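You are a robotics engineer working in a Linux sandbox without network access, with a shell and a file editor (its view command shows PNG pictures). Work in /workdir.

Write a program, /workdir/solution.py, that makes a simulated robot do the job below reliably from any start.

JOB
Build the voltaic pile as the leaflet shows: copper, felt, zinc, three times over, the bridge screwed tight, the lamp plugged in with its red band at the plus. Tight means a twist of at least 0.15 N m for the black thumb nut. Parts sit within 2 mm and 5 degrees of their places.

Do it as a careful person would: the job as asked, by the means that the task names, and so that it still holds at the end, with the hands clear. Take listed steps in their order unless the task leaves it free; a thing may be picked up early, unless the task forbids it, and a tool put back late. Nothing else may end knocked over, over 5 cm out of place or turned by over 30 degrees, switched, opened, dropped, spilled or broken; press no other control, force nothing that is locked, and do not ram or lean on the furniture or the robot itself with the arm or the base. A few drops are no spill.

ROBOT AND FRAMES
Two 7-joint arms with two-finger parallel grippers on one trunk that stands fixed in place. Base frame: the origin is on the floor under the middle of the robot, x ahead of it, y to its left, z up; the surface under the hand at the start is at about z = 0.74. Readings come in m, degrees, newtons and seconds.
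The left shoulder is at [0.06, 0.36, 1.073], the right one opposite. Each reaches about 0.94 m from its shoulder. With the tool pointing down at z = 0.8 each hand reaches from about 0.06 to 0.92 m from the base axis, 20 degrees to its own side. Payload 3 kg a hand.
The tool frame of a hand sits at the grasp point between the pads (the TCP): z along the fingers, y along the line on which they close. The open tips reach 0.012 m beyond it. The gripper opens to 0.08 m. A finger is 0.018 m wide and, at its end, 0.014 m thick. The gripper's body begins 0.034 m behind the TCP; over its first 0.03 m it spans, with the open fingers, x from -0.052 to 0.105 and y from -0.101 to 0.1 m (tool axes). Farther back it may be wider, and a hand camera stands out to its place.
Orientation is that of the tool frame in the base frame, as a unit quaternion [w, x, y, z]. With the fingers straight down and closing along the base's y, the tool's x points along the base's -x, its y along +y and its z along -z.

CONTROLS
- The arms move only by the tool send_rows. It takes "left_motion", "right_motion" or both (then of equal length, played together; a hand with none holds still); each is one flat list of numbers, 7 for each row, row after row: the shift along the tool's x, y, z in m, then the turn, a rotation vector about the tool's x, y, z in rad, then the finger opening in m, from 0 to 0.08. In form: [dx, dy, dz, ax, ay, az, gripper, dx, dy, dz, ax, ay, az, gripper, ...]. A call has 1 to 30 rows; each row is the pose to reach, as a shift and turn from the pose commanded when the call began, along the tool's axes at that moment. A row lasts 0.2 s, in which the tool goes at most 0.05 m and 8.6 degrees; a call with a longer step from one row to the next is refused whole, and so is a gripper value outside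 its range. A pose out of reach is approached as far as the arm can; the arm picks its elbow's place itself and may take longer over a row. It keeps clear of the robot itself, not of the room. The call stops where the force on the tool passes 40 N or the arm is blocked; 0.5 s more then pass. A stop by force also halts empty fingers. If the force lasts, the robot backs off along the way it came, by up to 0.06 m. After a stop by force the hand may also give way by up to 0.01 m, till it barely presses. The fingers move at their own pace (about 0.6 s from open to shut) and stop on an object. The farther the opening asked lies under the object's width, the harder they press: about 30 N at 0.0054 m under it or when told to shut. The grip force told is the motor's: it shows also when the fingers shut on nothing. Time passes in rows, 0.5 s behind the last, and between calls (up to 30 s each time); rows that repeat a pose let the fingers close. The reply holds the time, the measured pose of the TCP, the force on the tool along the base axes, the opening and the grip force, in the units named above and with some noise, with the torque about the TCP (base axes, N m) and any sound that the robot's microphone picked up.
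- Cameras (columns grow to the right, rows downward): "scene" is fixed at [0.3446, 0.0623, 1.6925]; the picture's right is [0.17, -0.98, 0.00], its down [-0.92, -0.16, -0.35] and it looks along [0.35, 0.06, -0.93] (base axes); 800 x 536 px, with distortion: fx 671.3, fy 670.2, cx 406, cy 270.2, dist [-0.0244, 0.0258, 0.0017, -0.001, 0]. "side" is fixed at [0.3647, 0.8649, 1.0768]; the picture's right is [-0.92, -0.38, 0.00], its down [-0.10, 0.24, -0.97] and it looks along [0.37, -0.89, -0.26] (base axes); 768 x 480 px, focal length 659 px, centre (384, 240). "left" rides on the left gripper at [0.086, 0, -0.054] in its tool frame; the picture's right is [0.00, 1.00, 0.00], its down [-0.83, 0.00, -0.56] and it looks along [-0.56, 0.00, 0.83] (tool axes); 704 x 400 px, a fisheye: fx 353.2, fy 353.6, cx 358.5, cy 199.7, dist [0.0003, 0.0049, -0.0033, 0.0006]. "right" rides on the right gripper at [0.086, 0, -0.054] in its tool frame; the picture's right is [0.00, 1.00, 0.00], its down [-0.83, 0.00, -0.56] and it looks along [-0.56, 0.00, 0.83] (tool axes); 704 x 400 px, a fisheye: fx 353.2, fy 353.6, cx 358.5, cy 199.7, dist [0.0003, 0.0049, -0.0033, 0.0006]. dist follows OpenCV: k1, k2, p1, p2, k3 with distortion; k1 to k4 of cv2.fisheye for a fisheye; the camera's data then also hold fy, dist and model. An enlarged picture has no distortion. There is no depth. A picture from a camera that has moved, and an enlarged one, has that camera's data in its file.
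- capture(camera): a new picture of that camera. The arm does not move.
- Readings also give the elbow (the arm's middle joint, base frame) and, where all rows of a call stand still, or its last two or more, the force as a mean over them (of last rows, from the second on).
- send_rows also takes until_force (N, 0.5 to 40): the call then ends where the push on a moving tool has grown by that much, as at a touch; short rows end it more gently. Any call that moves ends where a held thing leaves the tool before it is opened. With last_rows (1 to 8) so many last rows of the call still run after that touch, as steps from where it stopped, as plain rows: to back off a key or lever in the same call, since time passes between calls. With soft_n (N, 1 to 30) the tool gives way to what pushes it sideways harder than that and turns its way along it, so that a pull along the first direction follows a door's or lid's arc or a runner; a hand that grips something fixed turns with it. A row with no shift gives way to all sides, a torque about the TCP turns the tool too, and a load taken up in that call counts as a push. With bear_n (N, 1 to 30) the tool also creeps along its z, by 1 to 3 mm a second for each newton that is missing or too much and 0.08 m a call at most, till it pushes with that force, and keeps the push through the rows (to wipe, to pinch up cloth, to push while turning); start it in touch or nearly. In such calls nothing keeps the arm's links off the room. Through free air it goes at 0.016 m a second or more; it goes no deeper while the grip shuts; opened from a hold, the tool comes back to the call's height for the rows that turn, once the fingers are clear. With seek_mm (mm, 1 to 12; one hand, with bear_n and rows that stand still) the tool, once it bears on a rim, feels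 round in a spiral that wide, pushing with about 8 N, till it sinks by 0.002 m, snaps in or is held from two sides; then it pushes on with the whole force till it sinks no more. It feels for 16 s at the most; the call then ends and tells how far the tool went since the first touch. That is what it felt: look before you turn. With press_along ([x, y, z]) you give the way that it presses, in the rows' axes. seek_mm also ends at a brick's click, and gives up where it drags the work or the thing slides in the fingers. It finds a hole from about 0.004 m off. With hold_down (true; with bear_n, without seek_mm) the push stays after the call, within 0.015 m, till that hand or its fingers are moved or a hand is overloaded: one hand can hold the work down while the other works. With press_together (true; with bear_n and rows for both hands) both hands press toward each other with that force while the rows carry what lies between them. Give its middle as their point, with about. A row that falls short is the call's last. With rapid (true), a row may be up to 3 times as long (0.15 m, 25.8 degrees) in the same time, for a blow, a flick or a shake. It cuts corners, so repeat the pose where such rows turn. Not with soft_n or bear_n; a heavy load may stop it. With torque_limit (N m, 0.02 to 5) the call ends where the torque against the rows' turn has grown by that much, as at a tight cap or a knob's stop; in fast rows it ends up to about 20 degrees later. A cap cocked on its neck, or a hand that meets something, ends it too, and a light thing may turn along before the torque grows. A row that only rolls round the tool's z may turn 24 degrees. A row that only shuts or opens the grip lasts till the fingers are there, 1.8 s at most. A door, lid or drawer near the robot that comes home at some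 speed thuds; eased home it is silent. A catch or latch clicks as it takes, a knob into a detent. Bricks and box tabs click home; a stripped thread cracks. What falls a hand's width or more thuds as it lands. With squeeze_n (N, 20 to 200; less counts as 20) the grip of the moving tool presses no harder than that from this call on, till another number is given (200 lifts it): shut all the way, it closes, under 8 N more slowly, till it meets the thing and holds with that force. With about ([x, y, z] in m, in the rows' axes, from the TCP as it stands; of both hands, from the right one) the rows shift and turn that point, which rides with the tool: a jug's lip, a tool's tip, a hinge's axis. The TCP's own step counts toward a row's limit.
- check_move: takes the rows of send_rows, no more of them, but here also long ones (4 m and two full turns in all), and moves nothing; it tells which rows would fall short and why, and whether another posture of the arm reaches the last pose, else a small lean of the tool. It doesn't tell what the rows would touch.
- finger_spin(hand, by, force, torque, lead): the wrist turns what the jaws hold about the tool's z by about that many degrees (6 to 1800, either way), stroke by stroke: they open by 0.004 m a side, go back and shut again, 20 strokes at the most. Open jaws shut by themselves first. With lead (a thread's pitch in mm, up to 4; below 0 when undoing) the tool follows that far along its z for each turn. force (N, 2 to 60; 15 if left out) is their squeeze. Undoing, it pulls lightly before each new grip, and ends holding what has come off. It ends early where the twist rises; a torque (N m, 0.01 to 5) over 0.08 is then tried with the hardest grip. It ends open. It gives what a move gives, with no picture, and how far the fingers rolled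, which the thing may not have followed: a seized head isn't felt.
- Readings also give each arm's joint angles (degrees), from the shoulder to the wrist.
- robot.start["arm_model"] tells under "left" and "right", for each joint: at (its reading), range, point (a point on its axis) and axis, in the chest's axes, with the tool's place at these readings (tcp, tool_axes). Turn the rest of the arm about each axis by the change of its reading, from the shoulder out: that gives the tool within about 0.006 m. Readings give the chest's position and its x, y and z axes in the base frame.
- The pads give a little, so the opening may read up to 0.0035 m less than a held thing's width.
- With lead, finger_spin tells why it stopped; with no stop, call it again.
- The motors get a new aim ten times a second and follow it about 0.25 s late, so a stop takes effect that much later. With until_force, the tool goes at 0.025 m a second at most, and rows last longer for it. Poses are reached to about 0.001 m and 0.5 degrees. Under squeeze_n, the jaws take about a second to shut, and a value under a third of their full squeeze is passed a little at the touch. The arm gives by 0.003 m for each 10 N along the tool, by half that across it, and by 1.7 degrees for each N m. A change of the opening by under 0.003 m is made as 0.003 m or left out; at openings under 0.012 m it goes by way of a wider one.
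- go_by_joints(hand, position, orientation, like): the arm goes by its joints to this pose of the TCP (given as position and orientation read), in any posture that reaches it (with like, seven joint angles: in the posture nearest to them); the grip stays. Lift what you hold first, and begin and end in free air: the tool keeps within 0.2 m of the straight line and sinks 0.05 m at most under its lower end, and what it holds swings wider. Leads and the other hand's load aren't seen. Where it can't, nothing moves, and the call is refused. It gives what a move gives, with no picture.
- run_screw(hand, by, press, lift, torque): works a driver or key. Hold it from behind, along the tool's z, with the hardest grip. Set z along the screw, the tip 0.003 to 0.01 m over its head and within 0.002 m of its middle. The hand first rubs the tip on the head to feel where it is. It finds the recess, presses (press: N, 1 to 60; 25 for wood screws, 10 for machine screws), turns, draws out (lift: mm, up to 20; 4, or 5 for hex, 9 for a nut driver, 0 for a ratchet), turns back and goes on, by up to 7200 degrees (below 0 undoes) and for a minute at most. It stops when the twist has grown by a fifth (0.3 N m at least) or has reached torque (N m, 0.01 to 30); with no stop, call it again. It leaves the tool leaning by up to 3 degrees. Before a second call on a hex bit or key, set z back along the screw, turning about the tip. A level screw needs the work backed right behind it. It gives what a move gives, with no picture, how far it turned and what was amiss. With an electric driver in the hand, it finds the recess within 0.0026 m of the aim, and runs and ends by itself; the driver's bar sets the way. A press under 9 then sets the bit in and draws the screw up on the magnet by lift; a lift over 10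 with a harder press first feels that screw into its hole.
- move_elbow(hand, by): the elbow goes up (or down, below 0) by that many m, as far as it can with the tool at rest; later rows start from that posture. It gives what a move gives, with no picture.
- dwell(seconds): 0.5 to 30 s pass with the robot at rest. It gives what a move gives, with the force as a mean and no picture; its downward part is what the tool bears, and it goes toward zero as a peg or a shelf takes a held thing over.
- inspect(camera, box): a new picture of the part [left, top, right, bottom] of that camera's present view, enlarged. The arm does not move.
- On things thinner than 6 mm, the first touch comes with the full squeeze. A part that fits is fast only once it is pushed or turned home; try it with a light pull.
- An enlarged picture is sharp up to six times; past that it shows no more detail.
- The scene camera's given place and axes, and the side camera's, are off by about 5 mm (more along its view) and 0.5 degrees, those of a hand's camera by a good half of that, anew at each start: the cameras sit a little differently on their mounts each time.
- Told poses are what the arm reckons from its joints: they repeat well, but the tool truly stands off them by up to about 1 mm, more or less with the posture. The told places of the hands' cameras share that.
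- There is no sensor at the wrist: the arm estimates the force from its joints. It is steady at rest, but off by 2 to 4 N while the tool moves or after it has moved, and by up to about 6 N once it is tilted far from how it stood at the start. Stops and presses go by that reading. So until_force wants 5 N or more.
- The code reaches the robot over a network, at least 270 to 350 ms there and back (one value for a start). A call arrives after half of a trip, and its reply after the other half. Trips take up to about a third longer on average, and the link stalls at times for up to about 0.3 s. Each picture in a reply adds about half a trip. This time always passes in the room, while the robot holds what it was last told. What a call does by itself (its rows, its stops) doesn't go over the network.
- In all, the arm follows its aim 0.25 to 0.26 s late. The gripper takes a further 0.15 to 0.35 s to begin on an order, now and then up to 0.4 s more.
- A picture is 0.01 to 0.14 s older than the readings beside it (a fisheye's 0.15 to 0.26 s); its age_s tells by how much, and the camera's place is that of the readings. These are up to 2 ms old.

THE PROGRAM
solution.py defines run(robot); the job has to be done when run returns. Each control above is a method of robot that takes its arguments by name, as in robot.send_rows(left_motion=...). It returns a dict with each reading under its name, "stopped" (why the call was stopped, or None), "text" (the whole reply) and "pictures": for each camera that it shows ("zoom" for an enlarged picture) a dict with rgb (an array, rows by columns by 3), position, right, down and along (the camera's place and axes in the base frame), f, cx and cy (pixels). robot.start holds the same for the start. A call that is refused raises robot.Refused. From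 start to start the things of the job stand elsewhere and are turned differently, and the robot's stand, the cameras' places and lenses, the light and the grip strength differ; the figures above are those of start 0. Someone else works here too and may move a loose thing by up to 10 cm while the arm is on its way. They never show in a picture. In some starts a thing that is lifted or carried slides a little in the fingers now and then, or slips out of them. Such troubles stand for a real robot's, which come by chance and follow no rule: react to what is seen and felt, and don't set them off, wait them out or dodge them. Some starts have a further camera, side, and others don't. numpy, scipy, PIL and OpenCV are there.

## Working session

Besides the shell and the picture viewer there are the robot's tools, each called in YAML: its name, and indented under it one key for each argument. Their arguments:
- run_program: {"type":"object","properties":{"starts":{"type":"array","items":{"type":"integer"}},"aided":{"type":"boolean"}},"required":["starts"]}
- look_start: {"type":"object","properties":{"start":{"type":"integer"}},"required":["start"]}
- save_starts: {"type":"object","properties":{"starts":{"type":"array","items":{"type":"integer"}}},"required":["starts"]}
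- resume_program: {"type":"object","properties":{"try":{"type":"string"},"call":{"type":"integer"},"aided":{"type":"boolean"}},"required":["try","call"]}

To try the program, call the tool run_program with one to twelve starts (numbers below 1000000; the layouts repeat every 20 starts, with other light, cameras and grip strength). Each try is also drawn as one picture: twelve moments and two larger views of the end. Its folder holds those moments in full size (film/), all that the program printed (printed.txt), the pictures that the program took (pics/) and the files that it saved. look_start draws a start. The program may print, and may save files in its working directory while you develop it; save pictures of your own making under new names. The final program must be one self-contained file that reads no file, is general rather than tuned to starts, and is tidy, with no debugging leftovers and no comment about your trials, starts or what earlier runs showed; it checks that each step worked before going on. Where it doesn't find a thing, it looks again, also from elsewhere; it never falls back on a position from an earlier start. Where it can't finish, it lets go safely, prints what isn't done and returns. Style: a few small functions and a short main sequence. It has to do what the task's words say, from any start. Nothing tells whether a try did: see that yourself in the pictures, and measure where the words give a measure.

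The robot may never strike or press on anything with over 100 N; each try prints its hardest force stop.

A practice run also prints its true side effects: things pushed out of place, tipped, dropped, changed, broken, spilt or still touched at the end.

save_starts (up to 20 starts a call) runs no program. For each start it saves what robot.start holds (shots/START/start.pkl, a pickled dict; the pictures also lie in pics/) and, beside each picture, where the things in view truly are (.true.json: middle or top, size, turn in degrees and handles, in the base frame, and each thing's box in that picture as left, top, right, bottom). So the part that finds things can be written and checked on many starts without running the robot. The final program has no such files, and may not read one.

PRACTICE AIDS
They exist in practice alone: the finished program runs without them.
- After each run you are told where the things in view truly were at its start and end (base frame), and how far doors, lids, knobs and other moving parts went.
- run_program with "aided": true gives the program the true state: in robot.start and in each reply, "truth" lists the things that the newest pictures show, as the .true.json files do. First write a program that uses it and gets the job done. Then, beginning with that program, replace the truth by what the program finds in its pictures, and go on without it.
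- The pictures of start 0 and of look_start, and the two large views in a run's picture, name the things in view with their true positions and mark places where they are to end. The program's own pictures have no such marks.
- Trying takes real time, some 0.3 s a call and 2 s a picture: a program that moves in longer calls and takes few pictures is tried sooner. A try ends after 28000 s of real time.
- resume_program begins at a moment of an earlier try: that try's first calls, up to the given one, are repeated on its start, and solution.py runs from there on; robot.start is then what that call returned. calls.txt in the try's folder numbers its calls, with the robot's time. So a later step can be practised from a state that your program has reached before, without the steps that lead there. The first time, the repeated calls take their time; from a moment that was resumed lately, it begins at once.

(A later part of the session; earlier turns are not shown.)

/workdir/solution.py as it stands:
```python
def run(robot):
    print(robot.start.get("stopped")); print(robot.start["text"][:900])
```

resume_program:
  try: "063_start210"
  call: 439

```text
start 210: the program ran to its end; ended at 1379 s after 0 calls; force stops 1, the hardest at 40 N; side effects: volta lamp is still touched; picture: runs/065_start210/film.png
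truly, at the start (base frame, m): pile stand middle [0.688, 0.154, 0.78], turned 138.0 degrees; copper disc middle [0.813, 0.442, 0.759], turned -96.0 degrees; felt disc middle [0.67, 0.458, 0.76], turned -96.0 degrees; zinc disc middle [0.663, -0.022, 0.759], turned -90.0 degrees; copper disc middle [0.661, 0.382, 0.759], turned -96.0 degrees; felt disc middle [0.807, -0.022, 0.76], turned -90.0 degrees; zinc disc middle [0.733, 0.375, 0.759], turned -96.0 degrees; copper disc middle [0.735, -0.022, 0.759], turned -90.0 degrees; felt disc middle [0.805, 0.367, 0.76], turned -96.0 degrees; zinc disc middle [0.741, 0.45, 0.759], turned -96.0 degrees; brass bridge middle [0.785, -0.09, 0.759], turned 0.0 degrees; black thumb nut middle [0.772, -0.151, 0.755], turned 29.0 degrees; black thumb nut middle [0.831, -0.139, 0.755], turned 109.0 degrees; lamp plug middle [0.612, -0.097, 0.755], turned 180.0 degrees; fittings board middle [0.735, -0.075, 0.753], turned -90.0 degrees; disc board middle [0.737, 0.412, 0.75], turned -96.0 degrees
truly, at the end (base frame, m): pile stand middle [0.687, 0.153, 0.78], turned 138.0 degrees; copper disc middle [0.733, 0.112, 0.781], turned -124.0 degrees; felt disc middle [0.733, 0.112, 0.772], turned -130.0 degrees; zinc disc middle [0.734, 0.112, 0.777], turned -89.0 degrees; copper disc middle [0.733, 0.112, 0.767], turned -132.0 degrees; felt disc middle [0.733, 0.112, 0.799], turned -66.0 degrees; zinc disc middle [0.733, 0.112, 0.791], turned -117.0 degrees; copper disc middle [0.733, 0.112, 0.795], turned -89.0 degrees; felt disc middle [0.733, 0.111, 0.786], turned -120.0 degrees; zinc disc middle [0.733, 0.112, 0.804], turned -138.0 degrees; brass bridge middle [0.706, 0.136, 0.809], turned 138.0 degrees; black thumb nut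 middle [0.733, 0.112, 0.818], turned 132.0 degrees; black thumb nut middle [0.678, 0.161, 0.818], turned -15.0 degrees; lamp plug middle [0.629, 0.206, 0.771], turned 138.0 degrees; disc board middle [0.737, 0.412, 0.75], turned -96.0 degrees; fittings board middle [0.735, -0.075, 0.753], turned -90.0 degrees
stopped in row 4 (left hand): the force on the tool passed its limit at 40 N (the readings are from after the stop); the commanded pose is now the measured one
clock: 1378.8
left_position: [0.6292, 0.2062, 0.7792]
left_orientation: [0.085, 0.357, 0.93, -0.029]
left_ft_force: [-0.2, -0.9, -1.1]
left_mean force: [-3.75, 0.27, 12.28]
left_ft_torque: [0.13, -0.05, 0.23]
left_opening: 0.0352
left_grasp_force: 43.0
left_joint angles: [14.9, 33.6, 1.0, 123.1, 15.0, 14.4, -40.5]
left_elbow: [0.2949, 0.296, 1.29]
right_position: [0.3799, -0.3803, 1.0002]
right_orientation: [-0.002, -0.26, 0.966, 0.0]
right_ft_force: [-0.3, 1.1, -0.1]
right_mean force: [0.17, 1.54, -0.14]
right_ft_torque: [-0.13, -0.09, 0.06]
right_opening: 0.0452
right_grasp_force: 0.0
right_joint angles: [-18.3, -37.6, 15.8, 163.8, 11.9, 53.6, -42.9]
right_elbow: [-0.0561, -0.298, 1.3721]
left joints allow a turn about the tool's z of: [220.0, -190.0]
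chest position: [0.0002, 0.0, 1.0731]
chest axes: [[1.0, 0.0, -0.0001], [0.0, 1.0, 0.0], [0.0001, 0.0, 1.0]]
heard: snap
stops so far: 1
```

```bash
cd /workdir; cp dev/final_0930.py solution.py; md5sum solution.py dev/cand_0845.py
```

```text
562b24e14e2126291f9415792b17f1aa  solution.py
562b24e14e2126291f9415792b17f1aa  dev/cand_0845.py
```

run_program:
  starts: [1220,1221,1222,1223,1224,1225,1226,1227,1228,1229]

```text
start 1220: the program ran to its end; ended at 1226 s after 378 calls; force stops 0; side effects: none; picture: runs/066_start1220/film.png
truly, at the start (base frame, m): pile stand middle [0.664, 0.131, 0.78], turned 117.0 degrees; copper disc middle [0.812, 0.395, 0.759], turned -87.0 degrees; felt disc middle [0.669, 0.388, 0.76], turned -87.0 degrees; zinc disc middle [0.663, -0.072, 0.759], turned -90.0 degrees; copper disc middle [0.672, 0.312, 0.759], turned -87.0 degrees; felt disc middle [0.807, -0.072, 0.76], turned -90.0 degrees; zinc disc middle [0.744, 0.316, 0.759], turned -87.0 degrees; copper disc middle [0.735, -0.072, 0.759], turned -90.0 degrees; felt disc middle [0.816, 0.319, 0.76], turned -87.0 degrees; zinc disc middle [0.74, 0.392, 0.759], turned -87.0 degrees; brass bridge middle [0.785, -0.14, 0.759], turned 0.0 degrees; black thumb nut middle [0.778, -0.191, 0.755], turned 160.0 degrees; black thumb nut middle [0.695, -0.187, 0.755], turned -34.0 degrees; lamp plug middle [0.599, -0.166, 0.75], turned 176.0 degrees; disc board middle [0.742, 0.354, 0.75], turned -87.0 degrees; fittings board middle [0.735, -0.125, 0.753], turned -90.0 degrees
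truly, at the end (base frame, m): pile stand middle [0.664, 0.131, 0.78], turned 117.0 degrees; copper disc middle [0.692, 0.076, 0.767], turned -104.0 degrees; felt disc middle [0.692, 0.076, 0.772], turned -117.0 degrees; zinc disc middle [0.692, 0.076, 0.804], turned -79.0 degrees; copper disc middle [0.692, 0.075, 0.781], turned -105.0 degrees; felt disc middle [0.692, 0.076, 0.8], turned -57.0 degrees; zinc disc middle [0.692, 0.076, 0.777], turned -103.0 degrees; copper disc middle [0.692, 0.075, 0.795], turned -91.0 degrees; felt disc middle [0.692, 0.076, 0.786], turned -113.0 degrees; zinc disc middle [0.692, 0.076, 0.791], turned -112.0 degrees; brass bridge middle [0.675, 0.108, 0.809], turned 117.0 degrees; black thumb nut middle [0.692, 0.076, 0.818], turned -94.0 degrees; black thumb nut middle [0.658, 0.141, 0.818], turned 94.0 degrees; lamp plug middle [0.628, 0.2, 0.771], turned 117.0 degrees
Step 12: the fingers didn't close well on the nut.
The pile is built.

start 1221: the program ran to its end; ended at 1324 s after 407 calls; force stops 0; side effects: none; picture: runs/066_start1221/film.png
truly, at the start (base frame, m): pile stand middle [0.568, 0.141, 0.78], turned -29.0 degrees; copper disc middle [0.696, 0.384, 0.759], turned -91.0 degrees; felt disc middle [0.552, 0.388, 0.76], turned -91.0 degrees; zinc disc middle [0.562, -0.077, 0.759], turned -89.0 degrees; copper disc middle [0.55, 0.312, 0.759], turned -91.0 degrees; felt disc middle [0.706, -0.074, 0.76], turned -89.0 degrees; zinc disc middle [0.622, 0.31, 0.759], turned -91.0 degrees; copper disc middle [0.634, -0.075, 0.759], turned -89.0 degrees; felt disc middle [0.694, 0.308, 0.76], turned -91.0 degrees; zinc disc middle [0.624, 0.386, 0.759], turned -91.0 degrees;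 brass bridge middle [0.686, -0.142, 0.759], turned 1.0 degrees; black thumb nut middle [0.689, -0.185, 0.755], turned 144.0 degrees; black thumb nut middle [0.611, -0.195, 0.755], turned 13.0 degrees; lamp plug middle [0.467, -0.128, 0.75], turned -96.0 degrees; disc board middle [0.623, 0.348, 0.75], turned -91.0 degrees; fittings board middle [0.635, -0.128, 0.753], turned -89.0 degrees
truly, at the end (base frame, m): pile stand middle [0.568, 0.14, 0.78], turned -29.0 degrees; copper disc middle [0.514, 0.17, 0.781], turned -121.0 degrees; felt disc middle [0.514, 0.17, 0.772], turned -124.0 degrees; zinc disc middle [0.514, 0.171, 0.777], turned -74.0 degrees; copper disc middle [0.514, 0.17, 0.795], turned -109.0 degrees; felt disc middle [0.514, 0.17, 0.799], turned -43.0 degrees; zinc disc middle [0.513, 0.171, 0.804], turned -121.0 degrees; copper disc middle [0.514, 0.17, 0.767], turned -74.0 degrees; felt disc middle [0.514, 0.17, 0.786], turned -113.0 degrees; zinc disc middle [0.514, 0.17, 0.791], turned -129.0 degrees; brass bridge middle [0.546, 0.152, 0.809], turned 151.0 degrees; black thumb nut middle [0.578, 0.134, 0.818], turned -38.0 degrees; black thumb nut middle [0.514, 0.17, 0.818], turned 90.0 degrees; lamp plug middle [0.636, 0.102, 0.771], turned -29.0 degrees; disc board middle [0.623, 0.348, 0.75], turned -91.0 degrees; orange t-shirt middle [0.589, 0.697, 0.771], its own corners (two of the hem, then the upper outer ends) [[0.621, 0.708, 0.749], [0.595, 0.715, 0.741], [0.531, 0.783, 0.741], [0.616, 0.597, 0.742]], the middle of its top edge [0.545, 0.68, 0.742], 21% lying open
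The pile is built.

start 1222: the program ran to its end; ended at 1232 s after 352 calls; force stops 0; side effects: none; picture: runs/066_start1222/film.png
truly, at the start (base frame, m): pile stand middle [0.668, -0.012, 0.78], turned -105.0 degrees; copper disc middle [0.767, 0.249, 0.759], turned -93.0 degrees; felt disc middle [0.624, 0.256, 0.76], turned -93.0 degrees; zinc disc middle [0.613, -0.222, 0.759], turned -90.0 degrees; copper disc middle [0.62, 0.18, 0.759], turned -93.0 degrees; felt disc middle [0.757, -0.222, 0.76], turned -90.0 degrees; zinc disc middle [0.692, 0.176, 0.759], turned -93.0 degrees; copper disc middle [0.685, -0.222, 0.759], turned -90.0 degrees; felt disc middle [0.764, 0.173, 0.76], turned -93.0 degrees; zinc disc middle [0.695, 0.252, 0.759], turned -93.0 degrees; brass bridge middle [0.735, -0.29, 0.759], turned 0.0 degrees; black thumb nut middle [0.75, -0.344, 0.755], turned -90.0 degrees; black thumb nut middle [0.688, -0.352, 0.755], turned -152.0 degrees; lamp plug middle [0.535, -0.289, 0.75], turned -23.0 degrees; disc board middle [0.694, 0.214, 0.75], turned -93.0 degrees; fittings board middle [0.685, -0.275, 0.753], turned -90.0 degrees
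truly, at the end (base frame, m): pile stand middle [0.665, -0.012, 0.78], turned -104.0 degrees; copper disc middle [0.68, 0.048, 0.794], turned -127.0 degrees; felt disc middle [0.68, 0.048, 0.772], turned -110.0 degrees; zinc disc middle [0.68, 0.048, 0.777], turned -75.0 degrees; copper disc middle [0.68, 0.049, 0.78], turned -95.0 degrees; felt disc middle [0.681, 0.048, 0.785], turned -77.0 degrees; zinc disc middle [0.68, 0.048, 0.79], turned -105.0 degrees; copper disc middle [0.68, 0.048, 0.767], turned -80.0 degrees; felt disc middle [0.68, 0.049, 0.799], turned -123.0 degrees; zinc disc middle [0.68, 0.049, 0.804], turned -109.0 degrees; brass bridge middle [0.671, 0.013, 0.809], turned 76.0 degrees; black thumb nut middle [0.662, -0.023, 0.818], turned 88.0 degrees; black thumb nut middle [0.68, 0.048, 0.817], turned -130.0 degrees; lamp plug middle [0.646, -0.087, 0.771], turned -104.0 degrees; orange t-shirt middle [0.639, 0.547, 0.771], its own corners (two of the hem, then the upper outer ends) [[0.671, 0.558, 0.749], [0.645, 0.565, 0.741], [0.581, 0.633, 0.741], [0.666, 0.447, 0.742]], the middle of its top edge [0.595, 0.53, 0.742], 21% lying open; fittings board middle [0.685, -0.275, 0.753], turned -90.0 degrees
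The pile is built.

start 1223: the program ran to its end; ended at 1229 s after 366 calls; force stops 0; side effects: none; picture: runs/066_start1223/film.png
truly, at the start (base frame, m): pile stand middle [0.658, 0.083, 0.78], turned 71.0 degrees; copper disc middle [0.752, 0.356, 0.759], turned -92.0 degrees; felt disc middle [0.608, 0.36, 0.76], turned -92.0 degrees; zinc disc middle [0.622, -0.127, 0.759], turned -86.0 degrees; copper disc middle [0.606, 0.284, 0.759], turned -92.0 degrees; felt disc middle [0.765, -0.117, 0.76], turned -86.0 degrees; zinc disc middle [0.678, 0.282, 0.759], turned -92.0 degrees; copper disc middle [0.693, -0.122, 0.759], turned -86.0 degrees; felt disc middle [0.75, 0.28, 0.76], turned -92.0 degrees; zinc disc middle [0.68, 0.358, 0.759], turned -92.0 degrees; brass bridge middle [0.748, -0.186, 0.759], turned 4.0 degrees; black thumb nut middle [0.767, -0.239, 0.755], turned -86.0 degrees; black thumb nut middle [0.649, -0.254, 0.755], turned 70.0 degrees; lamp plug middle [0.532, -0.215, 0.75], turned 119.0 degrees; fittings board middle [0.697, -0.175, 0.753], turned -86.0 degrees; disc board middle [0.679, 0.32, 0.75], turned -92.0 degrees
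truly, at the end (base frame, m): pile stand middle [0.658, 0.083, 0.78], turned 71.0 degrees; copper disc middle [0.637, 0.024, 0.767], turned -127.0 degrees; felt disc middle [0.638, 0.024, 0.8], turned -132.0 degrees; zinc disc middle [0.637, 0.024, 0.791], turned -84.0 degrees; copper disc middle [0.637, 0.024, 0.781], turned -117.0 degrees; felt disc middle [0.637, 0.024, 0.786], turned -68.0 degrees; zinc disc middle [0.637, 0.024, 0.805], turned -124.0 degrees; copper disc middle [0.638, 0.024, 0.795], turned -64.0 degrees; felt disc middle [0.637, 0.024, 0.772], turned -121.0 degrees; zinc disc middle [0.637, 0.024, 0.777], turned -125.0 degrees; brass bridge middle [0.649, 0.058, 0.809], turned 71.0 degrees; black thumb nut middle [0.637, 0.024, 0.818], turned 60.0 degrees; black thumb nut middle [0.662, 0.094, 0.818], turned -132.0 degrees; lamp plug middle [0.684, 0.156, 0.771], turned 71.0 degrees; orange t-shirt middle [0.639, 0.647, 0.771], its own corners (two of the hem, then the upper outer ends) [[0.671, 0.658, 0.749], [0.645, 0.665, 0.741], [0.581, 0.733, 0.741], [0.666, 0.547, 0.742]], the middle of its top edge [0.595, 0.63, 0.742], 21% lying open; disc board middle [0.679, 0.32, 0.75], turned -92.0 degrees
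The pile is built.

start 1224: the program ran to its end; ended at 1304 s after 401 calls; force stops 0; side effects: none; picture: runs/066_start1224/film.png
truly, at the start (base frame, m): pile stand middle [0.633, 0.207, 0.78], turned -3.0 degrees; copper disc middle [0.697, 0.456, 0.759], turned -90.0 degrees; felt disc middle [0.553, 0.456, 0.76], turned -90.0 degrees; zinc disc middle [0.56, -0.025, 0.759], turned -90.0 degrees; copper disc middle [0.554, 0.38, 0.759], turned -90.0 degrees; felt disc middle [0.704, -0.026, 0.76], turned -90.0 degrees; zinc disc middle [0.626, 0.38, 0.759], turned -90.0 degrees; copper disc middle [0.632, -0.025, 0.759], turned -90.0 degrees; felt disc middle [0.698, 0.38, 0.76], turned -90.0 degrees; zinc disc middle [0.625, 0.456, 0.759], turned -90.0 degrees; brass bridge middle [0.681, -0.094, 0.759], turned 0.0 degrees; black thumb nut middle [0.734, -0.143, 0.755], turned 130.0 degrees; black thumb nut middle [0.664, -0.138, 0.755], turned 33.0 degrees; lamp plug middle [0.495, -0.091, 0.75], turned -119.0 degrees; fittings board middle [0.632, -0.078, 0.753], turned -90.0 degrees; disc board middle [0.626, 0.418, 0.75], turned -90.0 degrees
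truly, at the end (base frame, m): pile stand middle [0.632, 0.206, 0.78], turned -3.0 degrees; copper disc middle [0.571, 0.21, 0.795], turned -111.0 degrees; felt disc middle [0.57, 0.21, 0.772], turned -121.0 degrees; zinc disc middle [0.57, 0.21, 0.804], turned -77.0 degrees; copper disc middle [0.571, 0.21, 0.767], turned -109.0 degrees; felt disc middle [0.57, 0.209, 0.799], turned -102.0 degrees; zinc disc middle [0.57, 0.209, 0.791], turned -116.0 degrees; copper disc middle [0.57, 0.21, 0.781], turned -69.0 degrees; felt disc middle [0.57, 0.21, 0.786], turned -106.0 degrees; zinc disc middle [0.571, 0.21, 0.777], turned -114.0 degrees; brass bridge middle [0.607, 0.208, 0.809], turned -3.0 degrees; black thumb nut middle [0.644, 0.206, 0.818], turned -5.0 degrees; black thumb nut middle [0.57, 0.21, 0.818], turned 115.0 degrees; lamp plug middle [0.71, 0.202, 0.771], turned -3.0 degrees; disc board middle [0.626, 0.418, 0.75], turned -90.0 degrees; orange t-shirt middle [0.589, 0.747, 0.771], its own corners (two of the hem, then the upper outer ends) [[0.621, 0.758, 0.749], [0.595, 0.765, 0.741], [0.531, 0.833, 0.741], [0.616, 0.647, 0.742]], the middle of its top edge [0.545, 0.73, 0.742], 21% lying open
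The pile is built.

start 1225: the program ran to its end; ended at 1279 s after 381 calls; force stops 0; side effects: none; picture: runs/066_start1225/film.png
truly, at the start (base frame, m): pile stand middle [0.6, -0.015, 0.78], turned -20.0 degrees; copper disc middle [0.757, 0.238, 0.759], turned -90.0 degrees; felt disc middle [0.613, 0.238, 0.76], turned -90.0 degrees; zinc disc middle [0.613, -0.222, 0.759], turned -90.0 degrees; copper disc middle [0.613, 0.162, 0.759], turned -90.0 degrees; felt disc middle [0.757, -0.222, 0.76], turned -90.0 degrees; zinc disc middle [0.685, 0.162, 0.759], turned -90.0 degrees; copper disc middle [0.685, -0.222, 0.759], turned -90.0 degrees; felt disc middle [0.757, 0.162, 0.76], turned -90.0 degrees; zinc disc middle [0.685, 0.238, 0.759], turned -90.0 degrees; brass bridge middle [0.735, -0.29, 0.759], turned 0.0 degrees; black thumb nut middle [0.787, -0.35, 0.755], turned -112.0 degrees; black thumb nut middle [0.591, -0.351, 0.755], turned -30.0 degrees; lamp plug middle [0.535, -0.247, 0.75], turned 141.0 degrees; disc board middle [0.685, 0.2, 0.75], turned -90.0 degrees; fittings board middle [0.685, -0.275, 0.753], turned -90.0 degrees
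truly, at the end (base frame, m): pile stand middle [0.598, -0.015, 0.78], turned -20.0 degrees; copper disc middle [0.54, 0.006, 0.794], turned -123.0 degrees; felt disc middle [0.541, 0.006, 0.772], turned -116.0 degrees; zinc disc middle [0.54, 0.006, 0.804], turned -58.0 degrees; copper disc middle [0.541, 0.006, 0.78], turned -96.0 degrees; felt disc middle [0.54, 0.006, 0.785], turned -45.0 degrees; zinc disc middle [0.54, 0.005, 0.79], turned -114.0 degrees; copper disc middle [0.541, 0.006, 0.767], turned -60.0 degrees; felt disc middle [0.54, 0.006, 0.799], turned -124.0 degrees; zinc disc middle [0.541, 0.006, 0.777], turned -110.0 degrees; brass bridge middle [0.574, -0.007, 0.809], turned 160.0 degrees; black thumb nut middle [0.61, -0.019, 0.818], turned 94.0 degrees; black thumb nut middle [0.54, 0.006, 0.817], turned -10.0 degrees; lamp plug middle [0.672, -0.042, 0.771], turned -20.0 degrees; orange t-shirt middle [0.639, 0.547, 0.771], its own corners (two of the hem, then the upper outer ends) [[0.671, 0.558, 0.749], [0.645, 0.565, 0.741], [0.581, 0.633, 0.741], [0.666, 0.447, 0.742]], the middle of its top edge [0.595, 0.53, 0.742], 21% lying open; fittings board middle [0.685, -0.275, 0.753], turned -90.0 degrees
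Step 13: the plug is no longer where it was.
The pile is built.

start 1226: the program ran to its end; ended at 1263 s after 377 calls; force stops 0; side effects: none; picture: runs/066_start1226/film.png
truly, at the start (base frame, m): pile stand middle [0.62, 0.088, 0.78], turned 59.0 degrees; copper disc middle [0.742, 0.363, 0.759], turned -93.0 degrees; felt disc middle [0.598, 0.37, 0.76], turned -93.0 degrees; zinc disc middle [0.613, -0.122, 0.759], turned -90.0 degrees; copper disc middle [0.595, 0.295, 0.759], turned -93.0 degrees; felt disc middle [0.757, -0.122, 0.76], turned -90.0 degrees; zinc disc middle [0.666, 0.291, 0.759], turned -93.0 degrees; copper disc middle [0.685, -0.122, 0.759], turned -90.0 degrees; felt disc middle [0.738, 0.287, 0.76], turned -93.0 degrees; zinc disc middle [0.67, 0.367, 0.759], turned -93.0 degrees; brass bridge middle [0.735, -0.19, 0.759], turned 0.0 degrees; black thumb nut middle [0.778, -0.251, 0.755], turned 92.0 degrees; black thumb nut middle [0.675, -0.244, 0.755], turned -90.0 degrees; lamp plug middle [0.535, -0.122, 0.75], turned 163.0 degrees; fittings board middle [0.685, -0.175, 0.753], turned -90.0 degrees; disc board middle [0.668, 0.329, 0.75], turned -93.0 degrees
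truly, at the end (base frame, m): pile stand middle [0.619, 0.087, 0.78], turned 59.0 degrees; copper disc middle [0.588, 0.035, 0.767], turned -123.0 degrees; felt disc middle [0.587, 0.035, 0.785], turned -129.0 degrees; zinc disc middle [0.588, 0.035, 0.79], turned -74.0 degrees; copper disc middle [0.588, 0.034, 0.78], turned -121.0 degrees; felt disc middle [0.588, 0.034, 0.799], turned -62.0 degrees; zinc disc middle [0.588, 0.035, 0.777], turned -113.0 degrees; copper disc middle [0.587, 0.034, 0.794], turned -75.0 degrees; felt disc middle [0.588, 0.034, 0.772], turned -116.0 degrees; zinc disc middle [0.588, 0.034, 0.804], turned -132.0 degrees; brass bridge middle [0.606, 0.066, 0.809], turned 60.0 degrees; black thumb nut middle [0.625, 0.098, 0.818], turned -56.0 degrees; black thumb nut middle [0.587, 0.034, 0.817], turned -88.0 degrees; lamp plug middle [0.659, 0.154, 0.771], turned 59.0 degrees; disc board middle [0.668, 0.329, 0.75], turned -93.0 degrees; orange t-shirt middle [0.639, 0.647, 0.771], its own corners (two of the hem, then the upper outer ends) [[0.671, 0.658, 0.749], [0.645, 0.665, 0.741], [0.581, 0.733, 0.741], [0.666, 0.547, 0.742]], the middle of its top edge [0.595, 0.63, 0.742], 21% lying open
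The pile is built.

start 1227: the program ran to its end; ended at 1291 s after 367 calls; force stops 0; side effects: none; picture: runs/066_start1227/film.png
truly, at the start (base frame, m): pile stand middle [0.746, -0.031, 0.78], turned 46.0 degrees; copper disc middle [0.794, 0.27, 0.759], turned -81.0 degrees; felt disc middle [0.652, 0.247, 0.76], turned -81.0 degrees; zinc disc middle [0.675, -0.223, 0.759], turned -94.0 degrees; copper disc middle [0.664, 0.172, 0.759], turned -81.0 degrees; felt disc middle [0.818, -0.233, 0.76], turned -94.0 degrees; zinc disc middle [0.735, 0.184, 0.759], turned -81.0 degrees; copper disc middle [0.746, -0.228, 0.759], turned -94.0 degrees; felt disc middle [0.806, 0.195, 0.76], turned -81.0 degrees; zinc disc middle [0.723, 0.259, 0.759], turned -81.0 degrees; brass bridge middle [0.792, -0.299, 0.759], turned -4.0 degrees; black thumb nut middle [0.778, -0.362, 0.755], turned 174.0 degrees; black thumb nut middle [0.728, -0.349, 0.755], turned -94.0 degrees; lamp plug middle [0.606, -0.344, 0.751], turned 180.0 degrees; fittings board middle [0.743, -0.281, 0.753], turned -94.0 degrees; disc board middle [0.729, 0.221, 0.75], turned -81.0 degrees
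truly, at the end (base frame, m): pile stand middle [0.715, -0.048, 0.78], turned 46.0 degrees; copper disc middle [0.672, -0.093, 0.78], turned -116.0 degrees; felt disc middle [0.673, -0.093, 0.785], turned -121.0 degrees; zinc disc middle [0.672, -0.093, 0.79], turned -88.0 degrees; copper disc middle [0.672, -0.093, 0.794], turned -108.0 degrees; felt disc middle [0.672, -0.092, 0.772], turned -85.0 degrees; zinc disc middle [0.672, -0.093, 0.804], turned -105.0 degrees; copper disc middle [0.672, -0.093, 0.767], turned -88.0 degrees; felt disc middle [0.673, -0.093, 0.799], turned -106.0 degrees; zinc disc middle [0.673, -0.093, 0.777], turned -116.0 degrees; brass bridge middle [0.698, -0.067, 0.809], turned 46.0 degrees; black thumb nut middle [0.672, -0.093, 0.817], turned 159.0 degrees; black thumb nut middle [0.723, -0.039, 0.818], turned 86.0 degrees; lamp plug middle [0.769, 0.008, 0.771], turned 46.0 degrees; orange t-shirt middle [0.689, 0.547, 0.771], its own corners (two of the hem, then the upper outer ends) [[0.721, 0.558, 0.749], [0.695, 0.565, 0.741], [0.631, 0.633, 0.741], [0.716, 0.447, 0.742]], the middle of its top edge [0.645, 0.53, 0.742], 21% lying open
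The pile is built.

start 1228: the program ran to its end; ended at 1240 s after 370 calls; force stops 0; side effects: none; picture: runs/066_start1228/film.png
truly, at the start (base frame, m): pile stand middle [0.643, 0.107, 0.78], turned -16.0 degrees; copper disc middle [0.687, 0.404, 0.759], turned -78.0 degrees; felt disc middle [0.546, 0.373, 0.76], turned -78.0 degrees; zinc disc middle [0.563, -0.072, 0.759], turned -90.0 degrees; copper disc middle [0.562, 0.299, 0.759], turned -78.0 degrees; felt disc middle [0.707, -0.072, 0.76], turned -90.0 degrees; zinc disc middle [0.632, 0.314, 0.759], turned -78.0 degrees; copper disc middle [0.635, -0.072, 0.759], turned -90.0 degrees; felt disc middle [0.703, 0.329, 0.76], turned -78.0 degrees; zinc disc middle [0.616, 0.389, 0.759], turned -78.0 degrees; brass bridge middle [0.685, -0.14, 0.759], turned 0.0 degrees; black thumb nut middle [0.683, -0.19, 0.755], turned -122.0 degrees; black thumb nut middle [0.625, -0.194, 0.755], turned -90.0 degrees; lamp plug middle [0.497, -0.091, 0.75], turned -159.0 degrees; fittings board middle [0.635, -0.125, 0.753], turned -90.0 degrees; disc board middle [0.624, 0.351, 0.75], turned -78.0 degrees
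truly, at the end (base frame, m): pile stand middle [0.643, 0.107, 0.78], turned -16.0 degrees; copper disc middle [0.583, 0.124, 0.795], turned -108.0 degrees; felt disc middle [0.584, 0.124, 0.786], turned -117.0 degrees; zinc disc middle [0.583, 0.124, 0.777], turned -77.0 degrees; copper disc middle [0.583, 0.124, 0.781], turned -100.0 degrees; felt disc middle [0.583, 0.124, 0.8], turned -40.0 degrees; zinc disc middle [0.583, 0.124, 0.805], turned -112.0 degrees; copper disc middle [0.584, 0.124, 0.767], turned -67.0 degrees; felt disc middle [0.583, 0.124, 0.772], turned -106.0 degrees; zinc disc middle [0.583, 0.124, 0.791], turned -111.0 degrees; brass bridge middle [0.619, 0.113, 0.809], turned 163.0 degrees; black thumb nut middle [0.654, 0.103, 0.818], turned 27.0 degrees; black thumb nut middle [0.583, 0.124, 0.818], turned 32.0 degrees; lamp plug middle [0.717, 0.085, 0.771], turned -16.0 degrees; disc board middle [0.624, 0.351, 0.75], turned -78.0 degrees; orange t-shirt middle [0.589, 0.697, 0.771], its own corners (two of the hem, then the upper outer ends) [[0.621, 0.708, 0.749], [0.595, 0.715, 0.741], [0.531, 0.783, 0.741], [0.616, 0.597, 0.742]], the middle of its top edge [0.545, 0.68, 0.742], 21% lying open
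The pile is built.

start 1229: the program ran to its end; ended at 1348 s after 413 calls; force stops 0; side effects: none; picture: runs/066_start1229/film.png
truly, at the start (base frame, m): pile stand middle [0.738, 0.151, 0.78], turned 144.0 degrees; copper disc middle [0.807, 0.463, 0.759], turned -87.0 degrees; felt disc middle [0.664, 0.455, 0.76], turned -87.0 degrees; zinc disc middle [0.663, -0.022, 0.759], turned -90.0 degrees; copper disc middle [0.668, 0.38, 0.759], turned -87.0 degrees; felt disc middle [0.807, -0.022, 0.76], turned -90.0 degrees; zinc disc middle [0.739, 0.383, 0.759], turned -87.0 degrees; copper disc middle [0.735, -0.022, 0.759], turned -90.0 degrees; felt disc middle [0.811, 0.387, 0.76], turned -87.0 degrees; zinc disc middle [0.735, 0.459, 0.759], turned -87.0 degrees; brass bridge middle [0.785, -0.09, 0.759], turned 0.0 degrees; black thumb nut middle [0.807, -0.129, 0.755], turned 17.0 degrees; black thumb nut middle [0.707, -0.111, 0.755], turned 12.0 degrees; lamp plug middle [0.581, -0.066, 0.75], turned -168.0 degrees; fittings board middle [0.735, -0.075, 0.753], turned -90.0 degrees
truly, at the end (base frame, m): pile stand middle [0.737, 0.152, 0.78], turned 144.0 degrees; copper disc middle [0.788, 0.115, 0.767], turned -111.0 degrees; felt disc middle [0.787, 0.115, 0.786], turned -121.0 degrees; zinc disc middle [0.788, 0.115, 0.804], turned -82.0 degrees; copper disc middle [0.788, 0.115, 0.781], turned -116.0 degrees; felt disc middle [0.788, 0.115, 0.8], turned -131.0 degrees; zinc disc middle [0.787, 0.115, 0.777], turned -112.0 degrees; copper disc middle [0.788, 0.115, 0.795], turned -86.0 degrees; felt disc middle [0.787, 0.115, 0.772], turned -112.0 degrees; zinc disc middle [0.787, 0.115, 0.791], turned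 -119.0 degrees; brass bridge middle [0.758, 0.137, 0.809], turned -36.0 degrees; black thumb nut middle [0.728, 0.159, 0.818], turned -147.0 degrees; black thumb nut middle [0.787, 0.115, 0.818], turned -170.0 degrees; lamp plug middle [0.675, 0.198, 0.771], turned 144.0 degrees; disc board middle [0.737, 0.421, 0.75], turned -87.0 degrees
The pile is built.
```

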